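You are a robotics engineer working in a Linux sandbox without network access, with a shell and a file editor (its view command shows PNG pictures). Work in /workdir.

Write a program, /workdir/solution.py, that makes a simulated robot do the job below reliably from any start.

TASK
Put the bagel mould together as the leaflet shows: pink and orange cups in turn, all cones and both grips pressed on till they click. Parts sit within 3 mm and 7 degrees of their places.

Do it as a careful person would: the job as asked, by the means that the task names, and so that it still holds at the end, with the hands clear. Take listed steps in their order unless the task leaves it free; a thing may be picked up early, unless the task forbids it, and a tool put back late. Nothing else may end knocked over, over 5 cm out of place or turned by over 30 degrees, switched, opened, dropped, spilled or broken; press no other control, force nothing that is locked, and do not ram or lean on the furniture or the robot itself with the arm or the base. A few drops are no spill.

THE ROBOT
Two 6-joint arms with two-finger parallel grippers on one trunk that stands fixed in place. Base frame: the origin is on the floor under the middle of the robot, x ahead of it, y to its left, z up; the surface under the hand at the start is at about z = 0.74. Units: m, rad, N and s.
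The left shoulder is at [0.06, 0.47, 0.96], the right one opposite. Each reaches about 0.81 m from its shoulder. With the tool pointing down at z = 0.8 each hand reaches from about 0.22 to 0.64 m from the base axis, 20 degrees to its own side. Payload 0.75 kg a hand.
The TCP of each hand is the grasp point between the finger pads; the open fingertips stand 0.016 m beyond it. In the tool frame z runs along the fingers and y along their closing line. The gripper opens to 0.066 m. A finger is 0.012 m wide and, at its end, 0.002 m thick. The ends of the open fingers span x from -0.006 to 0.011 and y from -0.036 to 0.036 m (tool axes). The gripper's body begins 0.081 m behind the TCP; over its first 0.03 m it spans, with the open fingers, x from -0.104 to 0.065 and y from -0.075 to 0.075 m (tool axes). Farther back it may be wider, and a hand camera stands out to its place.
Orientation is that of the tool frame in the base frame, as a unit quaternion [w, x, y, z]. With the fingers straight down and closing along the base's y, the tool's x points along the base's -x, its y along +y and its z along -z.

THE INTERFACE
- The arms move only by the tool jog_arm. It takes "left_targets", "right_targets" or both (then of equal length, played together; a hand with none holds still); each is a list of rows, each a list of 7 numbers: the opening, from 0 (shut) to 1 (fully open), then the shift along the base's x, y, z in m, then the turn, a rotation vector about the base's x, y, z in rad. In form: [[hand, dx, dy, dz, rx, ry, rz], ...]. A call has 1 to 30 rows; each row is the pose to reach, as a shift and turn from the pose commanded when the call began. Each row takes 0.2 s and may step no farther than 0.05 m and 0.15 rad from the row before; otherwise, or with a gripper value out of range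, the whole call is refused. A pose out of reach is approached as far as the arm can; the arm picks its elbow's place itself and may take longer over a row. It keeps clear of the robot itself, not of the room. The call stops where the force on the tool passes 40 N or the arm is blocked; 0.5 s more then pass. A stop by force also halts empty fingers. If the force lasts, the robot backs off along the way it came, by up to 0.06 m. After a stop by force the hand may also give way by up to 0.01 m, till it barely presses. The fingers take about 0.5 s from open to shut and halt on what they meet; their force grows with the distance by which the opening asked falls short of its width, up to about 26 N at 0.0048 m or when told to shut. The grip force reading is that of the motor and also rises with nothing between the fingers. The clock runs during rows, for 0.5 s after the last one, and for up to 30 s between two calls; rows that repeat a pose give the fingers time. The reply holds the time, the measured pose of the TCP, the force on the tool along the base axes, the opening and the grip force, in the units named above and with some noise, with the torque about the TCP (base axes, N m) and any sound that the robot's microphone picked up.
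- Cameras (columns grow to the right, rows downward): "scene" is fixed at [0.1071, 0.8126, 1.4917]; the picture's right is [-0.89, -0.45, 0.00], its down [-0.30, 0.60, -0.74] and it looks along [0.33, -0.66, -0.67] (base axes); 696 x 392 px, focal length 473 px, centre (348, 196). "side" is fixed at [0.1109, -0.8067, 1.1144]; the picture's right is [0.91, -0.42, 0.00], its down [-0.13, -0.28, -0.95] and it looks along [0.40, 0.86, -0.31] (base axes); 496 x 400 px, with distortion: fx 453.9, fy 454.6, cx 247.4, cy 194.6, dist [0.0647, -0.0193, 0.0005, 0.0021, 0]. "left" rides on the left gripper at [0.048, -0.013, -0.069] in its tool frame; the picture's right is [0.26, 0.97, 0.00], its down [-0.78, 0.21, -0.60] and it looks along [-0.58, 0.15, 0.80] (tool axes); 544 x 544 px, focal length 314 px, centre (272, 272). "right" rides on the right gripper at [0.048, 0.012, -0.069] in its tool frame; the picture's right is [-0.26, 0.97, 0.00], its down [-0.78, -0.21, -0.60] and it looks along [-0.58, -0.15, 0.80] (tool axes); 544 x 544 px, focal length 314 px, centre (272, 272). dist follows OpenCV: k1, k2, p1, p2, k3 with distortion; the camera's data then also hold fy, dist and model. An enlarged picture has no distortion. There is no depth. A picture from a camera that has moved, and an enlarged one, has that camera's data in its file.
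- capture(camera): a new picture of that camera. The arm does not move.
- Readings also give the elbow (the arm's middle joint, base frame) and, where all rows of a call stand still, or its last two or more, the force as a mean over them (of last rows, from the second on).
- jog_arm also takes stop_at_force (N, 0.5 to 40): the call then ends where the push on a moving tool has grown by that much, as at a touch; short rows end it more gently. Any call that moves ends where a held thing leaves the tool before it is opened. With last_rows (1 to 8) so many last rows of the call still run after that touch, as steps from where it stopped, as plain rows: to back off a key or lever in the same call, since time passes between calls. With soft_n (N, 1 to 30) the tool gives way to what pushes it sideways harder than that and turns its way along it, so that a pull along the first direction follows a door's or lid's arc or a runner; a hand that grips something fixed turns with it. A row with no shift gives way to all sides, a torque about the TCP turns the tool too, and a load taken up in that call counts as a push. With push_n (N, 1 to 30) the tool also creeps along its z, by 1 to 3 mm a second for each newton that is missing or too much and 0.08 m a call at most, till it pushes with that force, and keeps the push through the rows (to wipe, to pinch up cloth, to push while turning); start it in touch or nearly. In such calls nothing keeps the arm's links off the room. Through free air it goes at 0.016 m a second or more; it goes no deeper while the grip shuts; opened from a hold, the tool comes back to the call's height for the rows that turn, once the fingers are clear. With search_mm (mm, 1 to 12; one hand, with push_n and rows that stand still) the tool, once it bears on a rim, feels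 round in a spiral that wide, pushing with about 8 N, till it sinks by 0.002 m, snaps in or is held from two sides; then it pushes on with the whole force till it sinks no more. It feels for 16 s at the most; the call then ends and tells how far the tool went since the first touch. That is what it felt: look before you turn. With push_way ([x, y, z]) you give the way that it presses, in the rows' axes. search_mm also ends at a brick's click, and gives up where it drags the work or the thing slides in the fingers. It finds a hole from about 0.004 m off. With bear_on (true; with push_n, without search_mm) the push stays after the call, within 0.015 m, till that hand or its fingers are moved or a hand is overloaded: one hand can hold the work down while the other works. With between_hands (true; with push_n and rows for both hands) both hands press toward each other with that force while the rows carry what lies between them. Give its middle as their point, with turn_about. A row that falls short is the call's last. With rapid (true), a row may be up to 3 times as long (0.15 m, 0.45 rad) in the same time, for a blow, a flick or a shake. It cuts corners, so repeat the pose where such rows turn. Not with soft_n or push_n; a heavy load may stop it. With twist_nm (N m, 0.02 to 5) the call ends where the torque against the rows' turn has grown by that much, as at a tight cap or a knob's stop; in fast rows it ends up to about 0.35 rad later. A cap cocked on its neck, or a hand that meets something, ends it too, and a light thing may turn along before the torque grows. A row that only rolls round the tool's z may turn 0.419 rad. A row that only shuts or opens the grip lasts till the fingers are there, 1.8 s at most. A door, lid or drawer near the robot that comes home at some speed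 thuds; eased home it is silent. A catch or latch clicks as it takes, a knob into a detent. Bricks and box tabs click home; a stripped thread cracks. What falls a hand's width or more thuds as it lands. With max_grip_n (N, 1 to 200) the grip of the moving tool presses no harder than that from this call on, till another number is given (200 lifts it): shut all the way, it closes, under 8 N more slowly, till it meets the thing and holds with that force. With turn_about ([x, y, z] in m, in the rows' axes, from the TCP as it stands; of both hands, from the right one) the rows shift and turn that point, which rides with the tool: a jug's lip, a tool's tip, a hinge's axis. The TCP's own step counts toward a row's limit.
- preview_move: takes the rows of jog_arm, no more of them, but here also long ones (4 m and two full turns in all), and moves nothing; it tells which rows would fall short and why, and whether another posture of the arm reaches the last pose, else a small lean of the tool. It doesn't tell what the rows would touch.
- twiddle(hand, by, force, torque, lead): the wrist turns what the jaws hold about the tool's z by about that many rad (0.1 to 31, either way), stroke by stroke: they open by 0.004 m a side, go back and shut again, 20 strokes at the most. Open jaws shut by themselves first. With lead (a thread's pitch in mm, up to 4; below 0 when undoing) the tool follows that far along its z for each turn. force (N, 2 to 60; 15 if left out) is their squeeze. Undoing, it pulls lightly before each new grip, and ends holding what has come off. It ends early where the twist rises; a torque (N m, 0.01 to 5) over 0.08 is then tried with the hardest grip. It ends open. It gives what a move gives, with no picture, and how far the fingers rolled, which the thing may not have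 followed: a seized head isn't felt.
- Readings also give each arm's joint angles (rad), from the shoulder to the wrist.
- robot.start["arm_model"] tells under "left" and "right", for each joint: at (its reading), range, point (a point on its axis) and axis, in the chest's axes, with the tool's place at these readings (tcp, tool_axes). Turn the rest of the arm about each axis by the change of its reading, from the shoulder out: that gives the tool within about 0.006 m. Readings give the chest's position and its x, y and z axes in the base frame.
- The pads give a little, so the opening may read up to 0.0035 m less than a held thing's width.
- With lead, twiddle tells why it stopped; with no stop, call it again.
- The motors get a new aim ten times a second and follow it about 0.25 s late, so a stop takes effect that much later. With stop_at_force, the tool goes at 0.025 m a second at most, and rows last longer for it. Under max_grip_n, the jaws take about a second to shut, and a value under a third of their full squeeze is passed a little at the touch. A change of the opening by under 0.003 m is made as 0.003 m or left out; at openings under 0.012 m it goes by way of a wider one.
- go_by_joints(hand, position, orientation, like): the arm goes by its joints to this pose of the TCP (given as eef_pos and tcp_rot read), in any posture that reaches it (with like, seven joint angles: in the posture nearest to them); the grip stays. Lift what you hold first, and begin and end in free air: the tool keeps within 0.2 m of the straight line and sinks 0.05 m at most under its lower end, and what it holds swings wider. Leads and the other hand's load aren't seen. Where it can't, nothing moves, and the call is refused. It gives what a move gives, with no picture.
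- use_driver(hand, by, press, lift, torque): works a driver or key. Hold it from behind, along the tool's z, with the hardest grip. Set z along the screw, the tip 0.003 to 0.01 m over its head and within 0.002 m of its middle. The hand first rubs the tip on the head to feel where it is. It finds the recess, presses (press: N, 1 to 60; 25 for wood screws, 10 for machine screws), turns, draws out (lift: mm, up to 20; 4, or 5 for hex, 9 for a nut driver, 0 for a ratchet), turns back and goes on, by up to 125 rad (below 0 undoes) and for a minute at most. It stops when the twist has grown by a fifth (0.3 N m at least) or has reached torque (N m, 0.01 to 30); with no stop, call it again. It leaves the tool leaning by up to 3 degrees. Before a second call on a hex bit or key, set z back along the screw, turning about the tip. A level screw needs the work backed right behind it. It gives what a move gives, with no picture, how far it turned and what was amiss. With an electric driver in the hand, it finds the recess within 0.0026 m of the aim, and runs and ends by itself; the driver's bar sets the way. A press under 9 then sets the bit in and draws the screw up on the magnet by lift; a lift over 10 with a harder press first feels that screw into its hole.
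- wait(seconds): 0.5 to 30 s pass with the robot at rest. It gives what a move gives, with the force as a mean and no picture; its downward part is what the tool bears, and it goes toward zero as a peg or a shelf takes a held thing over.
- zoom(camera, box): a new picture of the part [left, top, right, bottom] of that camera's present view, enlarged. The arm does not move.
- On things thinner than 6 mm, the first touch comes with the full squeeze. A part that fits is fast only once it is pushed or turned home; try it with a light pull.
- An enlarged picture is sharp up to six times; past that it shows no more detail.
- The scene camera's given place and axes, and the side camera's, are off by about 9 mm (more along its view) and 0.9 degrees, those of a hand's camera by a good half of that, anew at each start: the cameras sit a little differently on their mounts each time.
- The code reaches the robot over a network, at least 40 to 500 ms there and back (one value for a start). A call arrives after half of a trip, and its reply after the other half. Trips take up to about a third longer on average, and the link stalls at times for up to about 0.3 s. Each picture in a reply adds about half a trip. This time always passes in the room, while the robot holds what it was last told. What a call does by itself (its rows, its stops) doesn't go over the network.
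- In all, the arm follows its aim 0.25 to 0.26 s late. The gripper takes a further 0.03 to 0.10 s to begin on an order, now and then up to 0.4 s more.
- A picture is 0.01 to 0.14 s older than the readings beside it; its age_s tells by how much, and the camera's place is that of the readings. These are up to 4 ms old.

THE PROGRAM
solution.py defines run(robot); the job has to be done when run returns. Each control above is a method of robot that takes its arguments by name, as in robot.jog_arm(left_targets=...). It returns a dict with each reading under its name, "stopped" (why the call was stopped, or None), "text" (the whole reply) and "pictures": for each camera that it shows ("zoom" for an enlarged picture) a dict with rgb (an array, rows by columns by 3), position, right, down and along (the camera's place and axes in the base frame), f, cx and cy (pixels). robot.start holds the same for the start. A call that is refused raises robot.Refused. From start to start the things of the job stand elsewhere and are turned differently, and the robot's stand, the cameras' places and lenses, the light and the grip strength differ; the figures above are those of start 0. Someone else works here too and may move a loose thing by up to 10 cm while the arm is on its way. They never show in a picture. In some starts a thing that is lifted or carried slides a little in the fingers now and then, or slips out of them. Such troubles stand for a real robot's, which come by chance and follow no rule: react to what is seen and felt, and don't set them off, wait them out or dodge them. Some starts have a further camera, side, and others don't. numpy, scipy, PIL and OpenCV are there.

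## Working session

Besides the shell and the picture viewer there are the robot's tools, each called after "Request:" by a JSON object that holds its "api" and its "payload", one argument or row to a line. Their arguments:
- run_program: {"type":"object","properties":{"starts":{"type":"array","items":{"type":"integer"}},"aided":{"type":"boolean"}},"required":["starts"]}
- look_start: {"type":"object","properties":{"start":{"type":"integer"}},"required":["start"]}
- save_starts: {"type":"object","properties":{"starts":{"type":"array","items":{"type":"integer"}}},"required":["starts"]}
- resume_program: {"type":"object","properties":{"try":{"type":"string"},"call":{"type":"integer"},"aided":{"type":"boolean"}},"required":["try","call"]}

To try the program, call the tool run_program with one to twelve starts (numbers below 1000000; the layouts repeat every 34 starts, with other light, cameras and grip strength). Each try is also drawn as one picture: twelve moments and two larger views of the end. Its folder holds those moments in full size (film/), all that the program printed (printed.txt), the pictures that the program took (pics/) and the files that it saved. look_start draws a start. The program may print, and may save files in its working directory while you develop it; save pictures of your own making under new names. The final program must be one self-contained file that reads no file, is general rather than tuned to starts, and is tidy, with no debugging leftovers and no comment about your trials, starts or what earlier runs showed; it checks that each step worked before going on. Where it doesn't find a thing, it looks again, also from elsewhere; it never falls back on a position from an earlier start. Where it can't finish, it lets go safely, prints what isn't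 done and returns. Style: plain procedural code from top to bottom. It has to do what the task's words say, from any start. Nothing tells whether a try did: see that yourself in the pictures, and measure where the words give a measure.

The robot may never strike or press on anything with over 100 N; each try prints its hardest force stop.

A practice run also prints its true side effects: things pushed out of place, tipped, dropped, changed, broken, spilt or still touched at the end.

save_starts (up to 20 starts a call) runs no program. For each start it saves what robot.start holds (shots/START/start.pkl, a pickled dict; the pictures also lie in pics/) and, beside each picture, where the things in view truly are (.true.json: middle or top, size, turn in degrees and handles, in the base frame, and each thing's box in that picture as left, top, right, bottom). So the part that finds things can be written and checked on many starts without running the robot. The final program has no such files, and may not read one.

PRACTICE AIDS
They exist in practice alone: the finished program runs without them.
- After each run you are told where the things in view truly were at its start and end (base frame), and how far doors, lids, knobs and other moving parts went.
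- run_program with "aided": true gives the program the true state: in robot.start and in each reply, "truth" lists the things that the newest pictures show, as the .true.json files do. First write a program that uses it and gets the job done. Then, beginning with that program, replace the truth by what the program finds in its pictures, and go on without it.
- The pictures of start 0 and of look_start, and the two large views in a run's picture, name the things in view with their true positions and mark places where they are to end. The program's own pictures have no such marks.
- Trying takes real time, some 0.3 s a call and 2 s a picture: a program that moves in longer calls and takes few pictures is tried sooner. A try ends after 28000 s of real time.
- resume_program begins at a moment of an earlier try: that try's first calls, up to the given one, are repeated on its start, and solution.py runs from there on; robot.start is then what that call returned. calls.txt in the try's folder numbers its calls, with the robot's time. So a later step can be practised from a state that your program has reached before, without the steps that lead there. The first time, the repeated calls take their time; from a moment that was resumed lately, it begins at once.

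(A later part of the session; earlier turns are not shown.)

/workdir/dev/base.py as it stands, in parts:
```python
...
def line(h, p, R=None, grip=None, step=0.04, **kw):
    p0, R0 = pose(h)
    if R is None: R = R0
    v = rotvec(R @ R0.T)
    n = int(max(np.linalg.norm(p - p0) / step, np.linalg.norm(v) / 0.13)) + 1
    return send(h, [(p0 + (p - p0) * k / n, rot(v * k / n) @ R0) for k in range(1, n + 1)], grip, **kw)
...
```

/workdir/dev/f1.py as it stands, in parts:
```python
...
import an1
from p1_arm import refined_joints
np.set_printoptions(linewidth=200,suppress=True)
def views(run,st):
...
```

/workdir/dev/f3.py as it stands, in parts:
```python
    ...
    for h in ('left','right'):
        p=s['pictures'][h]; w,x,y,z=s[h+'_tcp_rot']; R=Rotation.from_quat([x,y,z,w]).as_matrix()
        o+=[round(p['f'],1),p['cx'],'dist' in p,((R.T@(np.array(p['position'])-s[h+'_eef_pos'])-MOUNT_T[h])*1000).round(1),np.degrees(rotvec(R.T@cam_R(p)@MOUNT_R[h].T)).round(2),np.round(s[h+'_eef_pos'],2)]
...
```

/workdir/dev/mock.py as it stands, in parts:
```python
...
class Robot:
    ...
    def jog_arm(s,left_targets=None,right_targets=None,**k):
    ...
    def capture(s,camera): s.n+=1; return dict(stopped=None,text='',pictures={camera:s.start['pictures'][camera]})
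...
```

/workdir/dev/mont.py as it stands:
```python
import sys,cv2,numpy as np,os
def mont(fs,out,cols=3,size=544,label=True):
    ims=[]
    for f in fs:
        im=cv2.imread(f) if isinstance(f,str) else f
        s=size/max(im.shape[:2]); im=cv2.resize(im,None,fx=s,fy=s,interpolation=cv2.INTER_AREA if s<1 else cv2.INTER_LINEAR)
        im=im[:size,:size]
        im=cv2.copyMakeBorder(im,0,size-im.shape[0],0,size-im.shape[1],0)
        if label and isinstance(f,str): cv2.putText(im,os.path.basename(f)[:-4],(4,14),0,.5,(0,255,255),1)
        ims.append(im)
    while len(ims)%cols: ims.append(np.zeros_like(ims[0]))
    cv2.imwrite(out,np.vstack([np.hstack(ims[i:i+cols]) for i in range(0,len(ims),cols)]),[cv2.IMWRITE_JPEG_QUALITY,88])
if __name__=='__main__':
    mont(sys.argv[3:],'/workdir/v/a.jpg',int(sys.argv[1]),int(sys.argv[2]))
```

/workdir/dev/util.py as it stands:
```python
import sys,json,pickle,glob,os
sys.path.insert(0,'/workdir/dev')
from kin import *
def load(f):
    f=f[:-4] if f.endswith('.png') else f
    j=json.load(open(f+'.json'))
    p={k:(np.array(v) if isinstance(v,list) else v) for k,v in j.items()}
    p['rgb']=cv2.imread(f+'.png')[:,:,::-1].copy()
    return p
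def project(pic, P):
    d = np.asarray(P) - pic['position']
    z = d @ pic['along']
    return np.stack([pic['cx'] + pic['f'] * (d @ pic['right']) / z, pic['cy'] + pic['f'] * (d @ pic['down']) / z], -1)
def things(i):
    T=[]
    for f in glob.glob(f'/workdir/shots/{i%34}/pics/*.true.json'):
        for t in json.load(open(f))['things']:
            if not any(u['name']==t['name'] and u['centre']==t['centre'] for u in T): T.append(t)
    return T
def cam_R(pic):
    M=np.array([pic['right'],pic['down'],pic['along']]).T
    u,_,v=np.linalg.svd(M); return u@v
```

```bash
cd /workdir/dev && cp p1_arm.py old_p1.py && sed -i 's/from p1_arm import/from old_p1 import/' an1.py f1.py && cat > p1_arm.py <<'E'
"""Puts the bagel mould together as the leaflet shows: pink cups, orange cups, cones, grips.

Both arms are first calibrated with their own cameras against the fingers and the mould's frame.
Every part is then measured close up before it is taken, and again in the fingers before it is set.
"""
import cv2
import numpy as np
from scipy import ndimage
from scipy.spatial.transform import Rotation

TABLE = 0.74
UP = np.array([0.0, 0.0, 1.0])
SIDE = {"left": -1.0, "right": 1.0}
OTHER = {"left": "right", "right": "left"}

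# The arm: link lengths, the joint ranges that are used, and each joint's dead band.
UPPER_ARM, ELBOW_OFFSET, FOREARM, HAND = 0.30594, 0.1974, 0.300, 0.1998
JOINT_LOW = np.array([-1.2, -1.0, 0.60, -2.5, 0.25, -2.93])
JOINT_HIGH = np.array([1.9, 1.12, 2.70, 2.5, 2.0, 2.93])
DEAD_BAND = np.array([0.003, 0.020, 0.008, 0.003, 0.0035, 0.003])

# The hand, in its tool frame: the middle of the fingertips and the camera's nominal mount.
FULL_GAP = 0.066
TIP = np.array([0.0027, 0.0, 0.0168])
MOUNT_PLACE = {hand: np.array([0.0477, 0.013 * s, -0.070]) for hand, s in SIDE.items()}
MOUNT_AXES = {hand: Rotation.from_matrix([[-0.256 * s, -0.7757, -0.5769],
                                          [0.9667, -0.2051 * s, -0.1532 * s],
                                          [0.0, -0.5969, 0.8023]]).as_matrix() for hand, s in SIDE.items()}

link = {}
arms = {}
world = {}


# ---------------------------------------------------------------- geometry

def length(v):
    return np.linalg.norm(v, axis=-1)


def wrap(angle):
    return (angle + np.pi) % (2 * np.pi) - np.pi


def turn(vector):
    return cv2.Rodrigues(np.array(vector, float))[0]


def turn_of(matrix):
    return Rotation.from_matrix(matrix).as_rotvec()


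def about_z(angle):
    c, s = np.cos(angle), np.sin(angle)
    return np.array([[c, -s, 0.0], [s, c, 0.0], [0.0, 0.0, 1.0]])


def about_y(angle):
    c, s = np.cos(angle), np.sin(angle)
    return np.array([[c, 0.0, s], [0.0, 1.0, 0.0], [-s, 0.0, c]])


def bearing(v):
    return np.arctan2(v[1], v[0])


def tool_axes(heading, lean):
    """Closing line level, camera side toward heading; with lean > 0 the fingers point that way too."""
    return about_z(heading + np.pi) @ about_y(np.pi + lean)


def solve(misses, start, guess, spread, softness, rounds=3):
    """Robust least squares; guess and spread are what is known beforehand."""
    x, spread = np.array(start, float), np.array(spread, float)
    for _ in range(rounds):
        miss = misses(x)
        slope = np.array([misses(x + step) - miss for step in np.diag(1e-4 * spread)]) / 1e-4
        weighted = slope / (1 + (miss / softness) ** 2)
        x -= spread * np.linalg.solve(weighted @ slope.T + np.eye(len(x)), weighted @ miss + (x - guess) / spread)
    return x


# ---------------------------------------------------------------- kinematics

def shoulder(hand):
    return np.array([0.06, -0.47 * SIDE[hand], 0.96])


def forward(hand, q):
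    s = SIDE[hand]
    waist = about_z(s * q[0])
    fore = waist @ about_y(q[1] + q[2])
    axes = fore @ about_z(s * q[3]) @ about_y(q[4]) @ about_z(s * q[5])
    elbow = shoulder(hand) + UPPER_ARM * waist @ about_y(q[1] + ELBOW_OFFSET)[:, 2]
    return elbow + FOREARM * fore[:, 2] + HAND * axes[:, 2], axes


def inverse(hand, place, axes):
    """Joint angles with the elbow up and the wrist bent down, or None out of reach."""
    s = SIDE[hand]
    wrist = place - HAND * axes[:, 2] - shoulder(hand)
    reach = np.sqrt(wrist @ wrist)
    if not 0.1 < reach < UPPER_ARM + FOREARM:
        return None
    bend = np.arccos((reach ** 2 - UPPER_ARM ** 2 - FOREARM ** 2) / (2 * UPPER_ARM * FOREARM))
    lift = np.arccos(wrist[2] / reach) - np.arctan2(FOREARM * np.sin(bend), UPPER_ARM + FOREARM * np.cos(bend))
    rest = (about_z(bearing(wrist)) @ about_y(lift + bend)).T @ axes
    return np.array([s * bearing(wrist), lift - ELBOW_OFFSET, bend + ELBOW_OFFSET, s * bearing(rest[:, 2]),
                     np.arccos(max(-1.0, min(1.0, rest[2, 2]))), s * np.arctan2(rest[2, 1], -rest[2, 0])])


def pose_miss(pose, goal):
    return np.r_[goal[0] - pose[0], turn_of(goal[1] @ pose[1].T)]


def jacobian(hand, q):
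    pose = forward(hand, q)
    return np.array([pose_miss(pose, forward(hand, q + step)) for step in 1e-5 * np.eye(6)]).T / 1e-5


def tool_pose(hand, q=None):
    """Where the tool truly is at these readings, by the calibration."""
    arm = arms[hand]
    place, axes = forward(hand, (arm["q"] if q is None else q) + arm["offsets"])
    return place + arm["base"], axes


def joints_for(hand, place, axes, slack=0.0):
    """The readings at which the tool truly has this pose, or None outside the joint ranges."""
    arm = arms[hand]
    q = inverse(hand, place - arm["base"], axes)
    if q is None:
        return None
    q = q - arm["offsets"]
    return q if (q > JOINT_LOW - slack).all() and (q < JOINT_HIGH + slack).all() else None


# ---------------------------------------------------------------- moving

def sharpened(hand, q, place, axes):
    """The joint readings are coarse; a pose reading sharpens them."""
    weight = np.array([5.0, 5.0, 5.0, 1.0, 1.0, 1.0])
    rows = np.vstack([jacobian(hand, q) * weight[:, None], 0.15 * np.eye(6)])
    miss = np.r_[pose_miss(forward(hand, q), (place, axes)) * weight, np.zeros(6)]
    return q + np.linalg.lstsq(rows, miss, rcond=None)[0]


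def take_readings(reply):
    for hand, arm in arms.items():
        axes = Rotation.from_quat(np.roll(reply[hand + "_tcp_rot"], -1)).as_matrix()
        q = np.delete(np.array(reply[hand + "_joint angles"], float), 2)
        arm["q"] = sharpened(hand, q, np.array(reply[hand + "_eef_pos"]), axes)
        arm["gap"] = reply[hand + "_finger_gap"]


def jog(hand, rows, **options):
    rows = [[min(1.0, arms[hand]["opening"] / FULL_GAP)] + [float(v) for v in row] for row in rows]
    reply = link["robot"].jog_arm(**{hand + "_targets": rows}, **options)
    take_readings(reply)
    link["reply"] = reply
    return reply


def set_gap(hand, gap, **options):
    arms[hand]["opening"] = float(gap)
    jog(hand, [np.zeros(6)], **options)


def commanded(hand, aim):
    """The pose to command so that the joints, sagging under the arm's weight, pull toward aim."""
    upper, fore = UPPER_ARM * np.sin(aim[1] + ELBOW_OFFSET), FOREARM * np.sin(aim[1] + aim[2])
    return forward(hand, aim - np.array([0.0, 0.061 * upper + 0.036 * fore, 0.033 * fore, 0.0, 0.0, 0.0]))


def steps(hand, start, end, pace=1.0):
    """Aims on the straight line in joint space, each a row's length from the last."""
    poses = [commanded(hand, aim) for aim in np.linspace(start, end, 7)]
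    moves = np.array([pose_miss(a, b) for a, b in zip(poses, poses[1:])])
    rows = 6 * max(length(moves[:, :3]).max() / 0.044, length(moves[:, 3:]).max() / 0.125)
    return list(np.linspace(start, end, int(rows / pace) + 2)[1:])


def play(hand, aims, **options):
    """Sends aims as rows. False if the arm was stopped."""
    arm = arms[hand]
    for batch in np.array_split(aims, len(aims) // 23 + 1):
        origin = commanded(hand, arm["aim"])
        if jog(hand, [pose_miss(origin, commanded(hand, aim)) for aim in batch], **options)["stopped"]:
            arm["aim"] = arm["q"]
            return False
        arm["aim"] = batch[-1]
    return True


def drive(hand, waypoints, pace=1.0):
    """Follows straight lines in joint space, leading each joint by its dead band. False if it was stopped."""
    arm = arms[hand]
    here, aims = arm["q"], [arm["aim"]]
    lead = np.clip(arm["aim"] - here, -DEAD_BAND, DEAD_BAND)
    for goal in waypoints:
        lead = np.where(abs(goal - here) > 3e-4, np.sign(goal - here) * DEAD_BAND, lead)
        if len(aims) == 1 and abs(here + lead - aims[0]).max() > 0.01:
            aims += steps(hand, aims[-1], here + lead)
        aims += steps(hand, aims[-1], goal + lead, pace)
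        before, here = here, goal
    if abs(aims[-1] - aims[-2]).max() > 0.03:
        aims.insert(-1, 0.2 * aims[-2] + 0.8 * aims[-1])
    if not play(hand, aims[1:]):
        return False
    moved = (arm["q"] - before) * np.sign(lead) > 4e-4
    arm["aim"] = arm["q"] + np.where(moved, lead, np.clip(arm["aim"] - arm["q"], -DEAD_BAND, DEAD_BAND))
    return True


def settle(hand, place, axes, within):
    """Corrects the last millimetres, without reversing the stiff shoulder and elbow for little."""
    arm = arms[hand]
    weight = np.array([1.0, 1.0, 0.5, 0.04, 0.04, 0.04])
    for _ in range(4):
        miss = pose_miss(tool_pose(hand), (place, axes)) * weight
        if length(miss[:3]) < within and length(miss[3:]) < 0.0012:
            break
        rows, damping = jacobian(hand, arm["q"]) * weight[:, None], np.full(6, 0.005)
        for _ in range(3):
            step = np.linalg.solve(rows.T @ rows + np.diag(damping ** 2), rows.T @ miss)
            damping[(step * (arm["aim"] - arm["q"]) < 0) & (abs(step) < 0.4 * DEAD_BAND) & (DEAD_BAND > 0.005)] = 30.0
        if not drive(hand, [arm["q"] + step]):
            return False
    return length((tool_pose(hand)[0] - place) * weight[:3]) < within + 0.002


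def reach(hand, poses, within=None, pace=0.6):
    """Moves through nearby tool poses and, if asked, settles on the last."""
    waypoints = [joints_for(hand, *pose, slack=0.12) for pose in poses]
    if any(q is None for q in waypoints) or not drive(hand, waypoints, pace):
        return False
    return within is None or settle(hand, *poses[-1], within)
E
cat > p2_see.py <<'E'


# ---------------------------------------------------------------- shapes

def lathe(*rings):
    angles = np.linspace(0, 2 * np.pi, 40, endpoint=False)
    return np.vstack([np.c_[r * np.cos(angles), r * np.sin(angles), np.full(40, z)] for r, z in rings])


def slab(half_x, half_y, corner, *heights):
    """A rounded rectangle at these heights."""
    return np.vstack([ring + np.sign(ring) * [half_x - corner, half_y - corner, 0.0]
                      for ring in (lathe((corner, z))[1::2] for z in heights)])


# The frame's origin is the middle of the plate's top; a part's is the middle of its underside.
PLATE = 0.018
HOLES = [np.array([0.0836 * i, 0.0418 * j, 0.0]) for i in (-1, 0, 1) for j in (-1, 1)]
HOLE_RADIUS = 0.0292
RIBS = [np.array([0.149 * i, 0.0, 0.0]) for i in (-1, 1)]
FLANGE, CUP_HEIGHT, CUP_FLOOR, CONE_HEIGHT, GRIP_HEIGHT = 0.017, 0.029, 0.002, 0.035, 0.016
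SOLIDS = {
    "cup": [lathe((0.0315, FLANGE), (0.0315, FLANGE + 0.002)), lathe((0.028, FLANGE), (0.028, CUP_HEIGHT)),
            lathe((0.022, 0.0), (0.027, 0.005), (0.028, FLANGE))],
    "cone": [lathe((0.0107, 0.0), (0.0107, 0.001), (0.0075, 0.008)),
             lathe((0.0077, 0.006), (0.006, 0.032), (0.0045, CONE_HEIGHT))],
    "grip": [np.vstack([slab(0.030, 0.010, 0.003, 0.0, 0.013), slab(0.028, 0.008, 0.003, GRIP_HEIGHT)])],
    "frame": [slab(0.134, 0.092, 0.004, 0.0, -PLATE), slab(0.160, 0.040, 0.004, 0.008, -PLATE)],
}
SHAPE = {"pink": "cup", "orange": "cup", "cone": "cone", "grip": "grip"}
COUNT = {"pink": 3, "orange": 3, "cone": 6, "grip": 2}
LYING = about_y(np.radians(97.0))


def frame_lines():
    """The plate's edges as short lines that have the plate on their left, seen from above."""
    circle = lathe((HOLE_RADIUS, 0.0))[::-1]
    lines = [np.stack([circle, np.roll(circle, -1, axis=0)], 1) + hole for hole in HOLES]
    for a, b, count in (((-0.125, -0.092), (0.125, -0.092), 50), ((0.134, -0.085), (0.134, -0.046), 9),
                        ((0.160, -0.026), (0.160, 0.026), 14), ((0.134, 0.046), (0.134, 0.085), 9)):
        row = np.linspace((*a, 0.0), (*b, 0.0), count + 1)
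        lines += [np.stack([row[:-1], row[1:]], 1) * sign for sign in (1, -1)]
    return np.vstack(lines)


def finger_lines(gap):
    """The edges that outline both fingertips in the hand's camera."""
    lines = []
    for a, b, count in (((0.0096, 0.0125, -0.024), (0.005, 0.001, 0.0), 12), ((0.005, 0.0, 0.0), (-0.005, 0.0, 0.0), 8),
                        ((-0.005, 0.0, 0.0), (-0.0172, 0.0033, -0.036), 12)):
        row = np.linspace(a, b, count + 3)[1:-1] + TIP + [0.0, gap / 2, 0.0]
        lines += [np.stack([row[:-1], row[1:]], 1), np.stack([row[1:], row[:-1]], 1) * [1, -1, 1]]
    return np.vstack(lines)


def finger_solids(gap):
    corners = np.array([(x, y, z) for z, xs, ys in ((0.0, (-0.005, 0.005), (0.0, 0.002)),
                                                    (-0.06, (-0.026, 0.017), (0.005, 0.031)),
                                                    (-0.085, (-0.034, 0.02), (0.007, 0.031))) for x in xs for y in ys])
    return [(corners + TIP + [0.0, gap / 2, 0.0]) * [1, s, 1] for s in (1, -1)]


# ---------------------------------------------------------------- pictures

TABLE_COLOUR = np.array([0.305, 0.372, 0.323])


def take_view(hand):
    return as_view(hand, link["robot"].capture(camera=hand)["pictures"][hand])


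def as_view(hand, picture):
    arm = arms[hand]
    axes = Rotation.from_matrix(np.array([picture[k] for k in ("right", "down", "along")]).T).as_matrix() @ MOUNT_AXES[hand].T
    arm["q"] = sharpened(hand, arm["q"], np.array(picture["position"]) - axes @ MOUNT_PLACE[hand], axes)
    return {"hand": hand, "q": arm["q"], "gap": arm["gap"], "rgb": np.array(picture["rgb"]), "f": picture["f"],
            "centre": np.array([picture["cx"], picture["cy"]]) - 0.5}


def camera_pose(view):
    arm = arms[view["hand"]]
    place, axes = tool_pose(view["hand"], view["q"])
    return place + axes @ arm["camera"][0], axes @ arm["camera"][1]


def seen_from(camera, pose):
    """A pose in the axes of another."""
    return (pose[0] - camera[0]) @ camera[1], camera[1].T @ pose[1]


def carried(carrier, pose):
    """The reverse of seen_from."""
    return carrier[0] + carrier[1] @ pose[0], carrier[1] @ pose[1]


def pixels(view, pose, points):
    """Where points of a thing show whose pose is given in the camera's axes."""
    local = points @ pose[1].T + pose[0]
    return view["centre"] + view["f"] * local[..., :2] / np.maximum(local[..., 2:], 0.004)


def base_pixels(view, points):
    return pixels(view, seen_from(camera_pose(view), (np.zeros(3), np.eye(3))), points)


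def on_level(view, spots, height):
    """The points at this height that show at these pixels."""
    place, axes = camera_pose(view)
    rays = np.c_[(np.reshape(spots, (-1, 2)) - view["centre"]) / view["f"], np.ones(np.size(spots) // 2)] @ axes.T
    return place + rays * (height - place[2]) / np.minimum(rays[:, 2:], -0.02)


def paint(mask, view, pose, pieces, margin):
    for piece in pieces:
        if (piece @ pose[1][2] + pose[0][2]).max() > 0.004:
            hull = cv2.convexHull(np.round(pixels(view, pose, piece)).astype(np.int32))
            cv2.fillConvexPoly(mask, hull, 1)
            cv2.polylines(mask, [hull], True, 1, 2 * margin)
    return mask


def finger_mask(view, margin=4):
    pose = seen_from(arms[view["hand"]]["camera"], (np.zeros(3), np.eye(3)))
    return paint(np.zeros(view["rgb"].shape[:2], np.uint8), view, pose, finger_solids(view["gap"]), margin)


def things_mask(view, things, margin=4):
    """The fingers and these things, as they should show."""
    mask, camera = finger_mask(view), camera_pose(view)
    for thing in things:
        paint(mask, view, seen_from(camera, thing["pose"]), SOLIDS[SHAPE.get(thing["kind"], "frame")], margin)
    return mask


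def feature(view, name):
    """A picture in which the named thing is brighter than what lies around it."""
    rgb = cv2.GaussianBlur(view["rgb"].astype(np.float32), (0, 0), 0.8) * arms[view["hand"]]["gains"]
    r, g, b = cv2.split(rgb)
    total = r + g + b + 30
    if name == "table":
        return (2 * g - r - b) / total * 9
    if name == "frame":
        return np.log(r + b + 20) * 1.5
    if name == "cup":
        return np.tanh((r - g) / total * 8)
    if name == "grip":
        return np.tanh(((g + b) / 2 - r) / total * 4) * 2
    if name == "cone":
        return np.log(np.maximum(np.minimum(g, b) - np.maximum(r - g, 0) * 0.7, 0) + 40) * 2
    dark = np.median(rgb[total < np.percentile(total, 8)], axis=0) + 0.1
    tint = length(rgb - (total[..., None] - 30) * dark / dark.sum()) / (total + 30)
    return -np.minimum(tint / 0.03 + np.maximum(total - 360, 0) / 150, 1.3)


def sample(image, spots, outside=0.0):
    flat = cv2.remap(image, spots.reshape(len(spots), -1, 2).astype(np.float32), None, cv2.INTER_LINEAR, borderValue=outside)
    return flat.reshape(spots.shape[:-1] + image.shape[2:])


# ---------------------------------------------------------------- fitting outlines

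def silhouette(view, pose, pieces):
    """The outline of a union of convex pieces, as short lines."""
    spots = [pixels(view, pose, piece).astype(np.float32) for piece in pieces]
    hulls = [cv2.convexHull(spot, clockwise=True, returnPoints=False).ravel() for spot in spots]
    lines = []
    for i, (piece, spot, hull) in enumerate(zip(pieces, spots, hulls)):
        loop = np.r_[hull, hull[0]]
        run = np.r_[0.0, np.cumsum(length(np.diff(spot[loop], axis=0)))]
        marks = np.linspace(0.0, run[-1], int(np.clip(run[-1] / 4, 24, 120)))
        row = np.array([np.interp(marks, run, column) for column in piece[loop].T]).T
        outer = [all(cv2.pointPolygonTest(spots[j][hulls[j]], (float(u), float(v)), True) < 0.2 for j in range(len(pieces)) if j != i)
                 for u, v in pixels(view, pose, (row[1:] + row[:-1]) / 2)]
        lines.append(np.stack([row[:-1], row[1:]], 1)[outer])
    return np.vstack(lines)


def line_normals(view, pose, lines):
    ends = pixels(view, pose, lines)
    along = ends[:, 1] - ends[:, 0]
    return ends.mean(1), along[:, ::-1] * [-1, 1] / (length(along)[:, None] + 1e-9)


def match_edges(view, image, hidden, pose, lines, span):
    """For each line in sight, the steepest fall of the image across it."""
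    spots, normals = line_normals(view, pose, lines)
    sight = sample(hidden.astype(np.float32), spots, 1.0) == 0
    sight &= (spots > 3).all(1) & (spots < np.array(hidden.shape[::-1]) - 4).all(1)
    if not sight.any():
        return None
    spots, normals = spots[sight], normals[sight]
    offsets = np.arange(-span - 2, span + 2.1, 0.5)
    across = spots[:, None] + normals[:, None] * offsets[:, None]
    fall = -ndimage.gaussian_filter1d(sample(image, np.clip(across, 0, np.array(hidden.shape[::-1]) - 1)), 1.3, axis=1, order=1)
    best, each = fall[:, 4:-4].argmax(1) + 4, np.arange(len(spots))
    a, b, c = fall[each, best - 1], fall[each, best], fall[each, best + 1]
    shift = offsets[best] + 0.5 * np.clip((a - c) / np.minimum(2 * (a - 2 * b + c), -1e-9), -1, 1)
    edges = spots + normals * shift[:, None]
    clear = (b > 0.02) & (sample(hidden.astype(np.float32), edges, 1.0) == 0)
    return {"points": lines[sight].mean(1)[clear], "edges": edges[clear], "normals": normals[clear],
            "sought": len(spots), "sight": sight.mean()}


def edge_misses(view, pose, match):
    return ((pixels(view, pose, match["points"]) - match["edges"]) * match["normals"]).sum(1)


def fit_outline(view, image, hidden, outline, pose_of, guess, spread, spans, start=None):
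    """Fits a pose to the image's edges. The outline is either lines or a list of convex pieces."""
    x = np.array(guess if start is None else start, float)
    for span in spans:
        lines = silhouette(view, pose_of(x), outline) if isinstance(outline, list) else outline
        match = match_edges(view, image, hidden, pose_of(x), lines, span)
        if match is None or len(match["points"]) < 8:
            return {"x": x, "share": 0.0, "sight": 0.0, "count": 0}
        noise = max(1.5, span / 3)
        x = solve(lambda y: edge_misses(view, pose_of(y), match) / noise, x, guess, spread, max(0.5, span / 5) / noise)
    count = np.exp(-(edge_misses(view, pose_of(x), match) / 1.2) ** 2).sum()
    return {"x": x, "share": count / match["sought"], "sight": match["sight"], "count": count}


def nudged(pose, x):
    return pose[0] + x[:3], turn(x[3:]) @ pose[1]


# ---------------------------------------------------------------- the table from above

CELL = 0.004
GRID = np.stack(np.meshgrid(np.arange(0.1, 1.1, CELL), np.arange(-0.9, 0.9, CELL), [0.0]), -1)[:, :, 0]


def cell_of(points):
    return (points[..., :2] - GRID[0, 0, :2]) / CELL


def from_above(view, image, height, margin=4):
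    """The image on a level grid; zero where it shows nothing."""
    return sample(np.where(finger_mask(view, margin), 0, image).astype(np.float32), base_pixels(view, GRID + height * UP))


def balance_colours(views):
    """Sets a camera's gains so that the table has its usual colour."""
    middle = GRID[(abs(GRID[..., 0] - 0.47) < 0.15) & (abs(GRID[..., 1]) < 0.6)][::7] + TABLE * UP
    colours = np.vstack([sample(view["rgb"] * (1 - finger_mask(view, 25)[..., None]), base_pixels(view, middle)) for view in views])
    colours = colours[colours.min(1) > 10].astype(float)
    arms[views[0]["hand"]]["gains"] = (TABLE_COLOUR / np.median(colours / colours.sum(1)[:, None], axis=0)).astype(np.float32)


def frame_stencil(yaw):
    grid = np.stack(np.meshgrid(*[np.arange(-48, 49) * CELL] * 2, [0.0]), -1)[:, :, 0] @ about_z(yaw)
    x, y = abs(grid[..., 0]), abs(grid[..., 1])
    plate = ((x < 0.134) & (y < 0.092)) | ((x < 0.16) & (y < 0.036))
    holes = np.any([length(grid - hole) < HOLE_RADIUS for hole in HOLES], axis=0)
    return (np.where(plate & ~holes, 1.0, np.where(holes, -1.2, -0.6)) * ((x < 0.17) & (y < 0.115))).astype(np.float32)


def spot_frame(view):
    """The frame's rough pose, sought all over a picture."""
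    bare = np.clip((0.5 - feature(view, "table")) * 3, -1, 1)
    plan = from_above(view, np.where(feature(view, "cup") > 0.35, -1.0, bare), TABLE + PLATE, 20)
    finds = [(cv2.minMaxLoc(cv2.matchTemplate(plan, frame_stencil(yaw), cv2.TM_CCORR)), yaw) for yaw in np.radians(np.arange(0, 180, 4))]
    (_, _, _, (column, row)), yaw = max(finds, key=lambda find: find[0][1])
    return GRID[row + 48, column + 48] + (TABLE + PLATE) * UP, about_z(yaw)


def sight_frame(view, pose):
    """The frame's pose in the camera's axes, by its outline alone; None if it does not fit."""
    rough = seen_from(camera_pose(view), pose)
    fit = fit_outline(view, feature(view, "frame"), finger_mask(view, 8), frame_lines(), lambda x: nudged(rough, x),
                      np.zeros(6), [0.03, 0.03, 0.03, 0.1, 0.1, 0.1], (20, 14, 9, 6, 4, 3, 2))
    return nudged(rough, fit["x"]) if fit["share"] > 0.6 and fit["sight"] > 0.45 else None


# ---------------------------------------------------------------- calibration

def calibrate_camera(views):
    """Finds how the camera sits on the hand from where the fingertips show."""
    hand = views[0]["hand"]
    mount, tool = (MOUNT_PLACE[hand], MOUNT_AXES[hand]), (np.zeros(3), np.eye(3))
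    images, lines = [feature(view, "fingers") for view in views], finger_lines(views[0]["gap"])
    normals = line_normals(views[0], seen_from(mount, tool), lines)[1]
    shifts = np.stack(np.meshgrid(*[np.arange(-0.015, 0.0151, 0.0015)] * 3), -1).reshape(-1, 3)
    spots = pixels(views[0], seen_from(mount, tool), lines.mean(1) - shifts[:, None])
    image = np.mean(images, axis=0)
    contrast = (sample(image, spots - 4 * normals) - sample(image, spots + 4 * normals)).mean(1)
    fit = fit_outline(views[0], image, np.zeros(image.shape), lines, lambda x: seen_from(nudged(mount, x), tool), np.zeros(6),
                      [0.01, 0.01, 0.01, 0.012, 0.012, 0.012], (8, 5, 3, 2), np.r_[shifts[contrast.argmax()], 0, 0, 0])
    arms[hand]["mount"], arms[hand]["camera"] = nudged(mount, fit["x"]), nudged(mount, fit["x"])
    return fit["share"]


def calibrate_arms(sightings):
    """Fits each arm's joint offsets, and the frame's pose, to (view, frame in camera) pairs. Returns the worst miss."""
    place, axes = world["frame"]["pose"]

    def misses(x):
        world["frame"]["pose"] = nudged((place, axes), np.r_[x[:2], 0, 0, 0, x[2]])
        for arm, y in zip(arms.values(), x[3:].reshape(2, 15)):
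            arm["offsets"], arm["base"], arm["camera"] = y[:6], y[6:9], nudged(arm["mount"], y[9:])
        rows = []
        for view, sighted in sightings:
            camera = camera_pose(view)
            expected = seen_from(camera, world["frame"]["pose"])
            if expected[1][:, 0] @ sighted[1][:, 0] < 0:
                expected = expected[0], expected[1] @ about_z(np.pi)
            rows.append(pose_miss(expected, sighted) / np.repeat([0.0004 + 0.001 * sighted[0][2], 0.005], 3))
        return np.concatenate(rows)

    spread = np.r_[0.1, 0.1, 0.3, np.tile([0.02, 0.012, 0.012, 0.06, 0.06, 0.06] + [0.003] * 3 + [0.0004] * 3 + [0.006] * 3, 2)]
    guess = np.r_[0, 0, 0, np.tile(np.r_[np.zeros(8), 0.003, np.zeros(6)], 2)]
    x = solve(misses, solve(misses, guess, guess, spread, 1000.0), guess, spread, 2.5)
    return abs(misses(x)).reshape(-1, 6).max(1)
E
cat > lab.py <<'E'
# loads the solution's parts and a run's log for offline work
import sys,os,glob,pickle,json,time
sys.path.insert(0,'/workdir/dev')
for _f in ('p1_arm','p2_see','p3_find','p4_plan','p5_job'):
    if os.path.exists(f'/workdir/dev/{_f}.py'): exec(compile(open(f'/workdir/dev/{_f}.py').read(),_f,'exec'))
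from util import load,things
from mont import mont
np.set_printoptions(linewidth=200,suppress=True)
def fresh():
    world.clear()
    for h in SIDE: arms[h]=dict(offsets=np.zeros(6),base=np.zeros(3),gains=np.ones(3,np.float32),camera=(MOUNT_PLACE[h],MOUNT_AXES[h]),mount=(MOUNT_PLACE[h],MOUNT_AXES[h]),opening=FULL_GAP,held=None)
def run_views(folder):
    L=pickle.load(open(f'/workdir/runs/{folder}/log.pkl','rb')); fs=[f for f in sorted(glob.glob(f'/workdir/runs/{folder}/pics/*.png'),key=lambda f:int(os.path.basename(f).split('_')[0])) if not os.path.basename(f).startswith('000')]
    out=[]
    for i,(name,kw,r) in enumerate(L):
        if name in('zoom','capture'):
            f=fs[len(out)]; v=as_view(kw['camera'],load(f)); v.update(file=f,kind=name,call=i); out.append(v)
        else: take_readings(r)
    return out
def draw(view,pose,outline,im=None,col=(0,0,255),k=1):
    im=cv2.resize(view['rgb'][:,:,::-1],None,fx=k,fy=k,interpolation=cv2.INTER_CUBIC) if im is None else im
    L=silhouette(view,pose,outline) if isinstance(outline,list) else outline
    s,n=line_normals(view,pose,L)
    for u,m in zip((s+.5)*k-.5,n):
        if abs(u).max()<5000: cv2.line(im,tuple(np.round(u*16).astype(int)),tuple(np.round((u+2*m)*16).astype(int)),col,1,cv2.LINE_AA,4)
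    return im
E
cat > t1.py <<'E'
from lab import *
FX=pickle.load(open('fing.pkl','rb')); ims=[]
for st in (0,6,12,27):
    fresh(); V=[v for v in run_views(f'006_start{st}') if v['kind']=='capture']; t=time.time()
    S=[]
    for h in SIDE:
        U=[v for v in V if v['hand']==h]; balance_colours(U); sh=calibrate_camera(U[:7])
        print(st,h,arms[h]['gains'].round(2),round(sh,2),((arms[h]['camera'][0]-MOUNT_PLACE[h]-[.0027,0,.0008])*1000).round(1),(FX[st,h][:3]*1000).round(1))
    for v in V:
        p=spot_frame(v); s=sight_frame(v,p)
        if s is not None: S.append((v,s)); world['frame']=dict(pose=p)
    print(len(S),time.time()-t); t=time.time(); m=calibrate_arms(S); print(m.round(1),world['frame']['pose'][0].round(4),things(st)[0]['centre'],time.time()-t)
    for h in SIDE: print(np.degrees(arms[h]['offsets']).round(1),(arms[h]['base']*1000).round(1))
    for v in (V[1],V[12]):
        im=draw(v,seen_from(camera_pose(v),world['frame']['pose']),frame_lines()); draw(v,seen_from(arms[v['hand']]['camera'],(np.zeros(3),np.eye(3))),finger_lines(v['gap']),im,(0,255,255))
        im[finger_mask(v)>0,0]=150; draw(v,(np.array([0,-.05,.15]),np.eye(3)@about_y(1.)),SOLIDS['cone'],im); ims.append(im)
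mont(ims,'/workdir/v/a.jpg',4,450)
E
timeout 500 python3 t1.py
```

```text
0 left [0.98 1.04 0.98] 0.94 [ 0.2  1.4 -7.5] [-0.2  0.5 -6.9]
0 right [0.95 1.08 0.98] 0.95 [-4.4 -3.1  3. ] [-4.6 -2.5  3.7]
18 3.305422306060791
[2.5 0.8 0.9 1.5 0.5 0.5 1.4 1.4 1.5 0.7 0.4 0.6 0.6 0.5 0.5 0.9 0.9 0.8] [0.5829 0.068  0.758 ] [0.58, 0.071, 0.753] 0.3155531883239746
[ 0.   0.2 -0.1  0.7 -1.3  0.6] [ 0.  -1.   3.2]
[ 0.1  0.4  0.2 -1.7 -0.1  1.1] [-0.   1.   5.8]
6 left [0.94 1.05 1.  ] 0.96 [-5.2  2.7  3.1] [-5.2  2.8  3.3]
6 right [0.96 1.06 0.99] 0.94 [ 4.5 -0.6 -9.1] [ 4.2 -1.  -8.9]
19 3.196134328842163
[0.9 1.4 1.4 0.8 1.9 0.7 0.9 0.4 2.4 1.5 1.6 0.4 1.3 1.7 2.8 1.3 1.5 1.1 0.5] [ 0.4883 -0.0713  0.758 ] [0.495, -0.069, 0.753] 0.371798038482666
[ 0.4  0.1  0.2 -0.2  0.5  1.6] [-0.5  0.1  3.9]
[-0.7  0.2  0.2  0.6  2.7 -5.8] [ 0.5 -0.1  4. ]
12 left [0.95 1.04 1.  ] 0.97 [-0.1  2.8  0.1] [-0.8  2.6  1. ]
12 right [0.93 1.1  0.99] 0.93 [-6.7 -3.2  2.9] [-7.  -3.1  3.2]
10 3.24928879737854
[0.9 1.9 1.  1.5 1.1 1.  1.1 1.  0.7 0.8] [0.4826 0.0707 0.758 ] [0.476, 0.068, 0.753] 0.18813753128051758
[-0.   0.2  0.1 -1.1 -1.5 -0.6] [-0. -0.  4.]
[0. 0. 0. 0. 0. 0.] [0. 0. 3.]
27 left [0.98 1.03 0.98] 0.91 [-2.3  4.9 -0.1] [-3.1  5.3  1.2]
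27 right [0.97 1.05 0.97] 0.94 [-5.2 -2.5 -0. ] [-5.1 -3.2  0.5]
17 3.2117199897766113
[1.5 1.5 1.2 0.5 1.1 1.1 2.3 0.6 1.4 1.1 1.8 0.7 0.5 1.4 0.7 1.4 0.9] [ 0.5172 -0.0563  0.758 ] [0.521, -0.057, 0.753] 0.3025059700012207
[ 0.1  0.5  0.  -1.   1.3 -3.6] [ 0.4 -1.9  4.1]
[ 1.1  0.2  0.1 -3.3  0.6  1.2] [-0.4  1.9  2.7]
```

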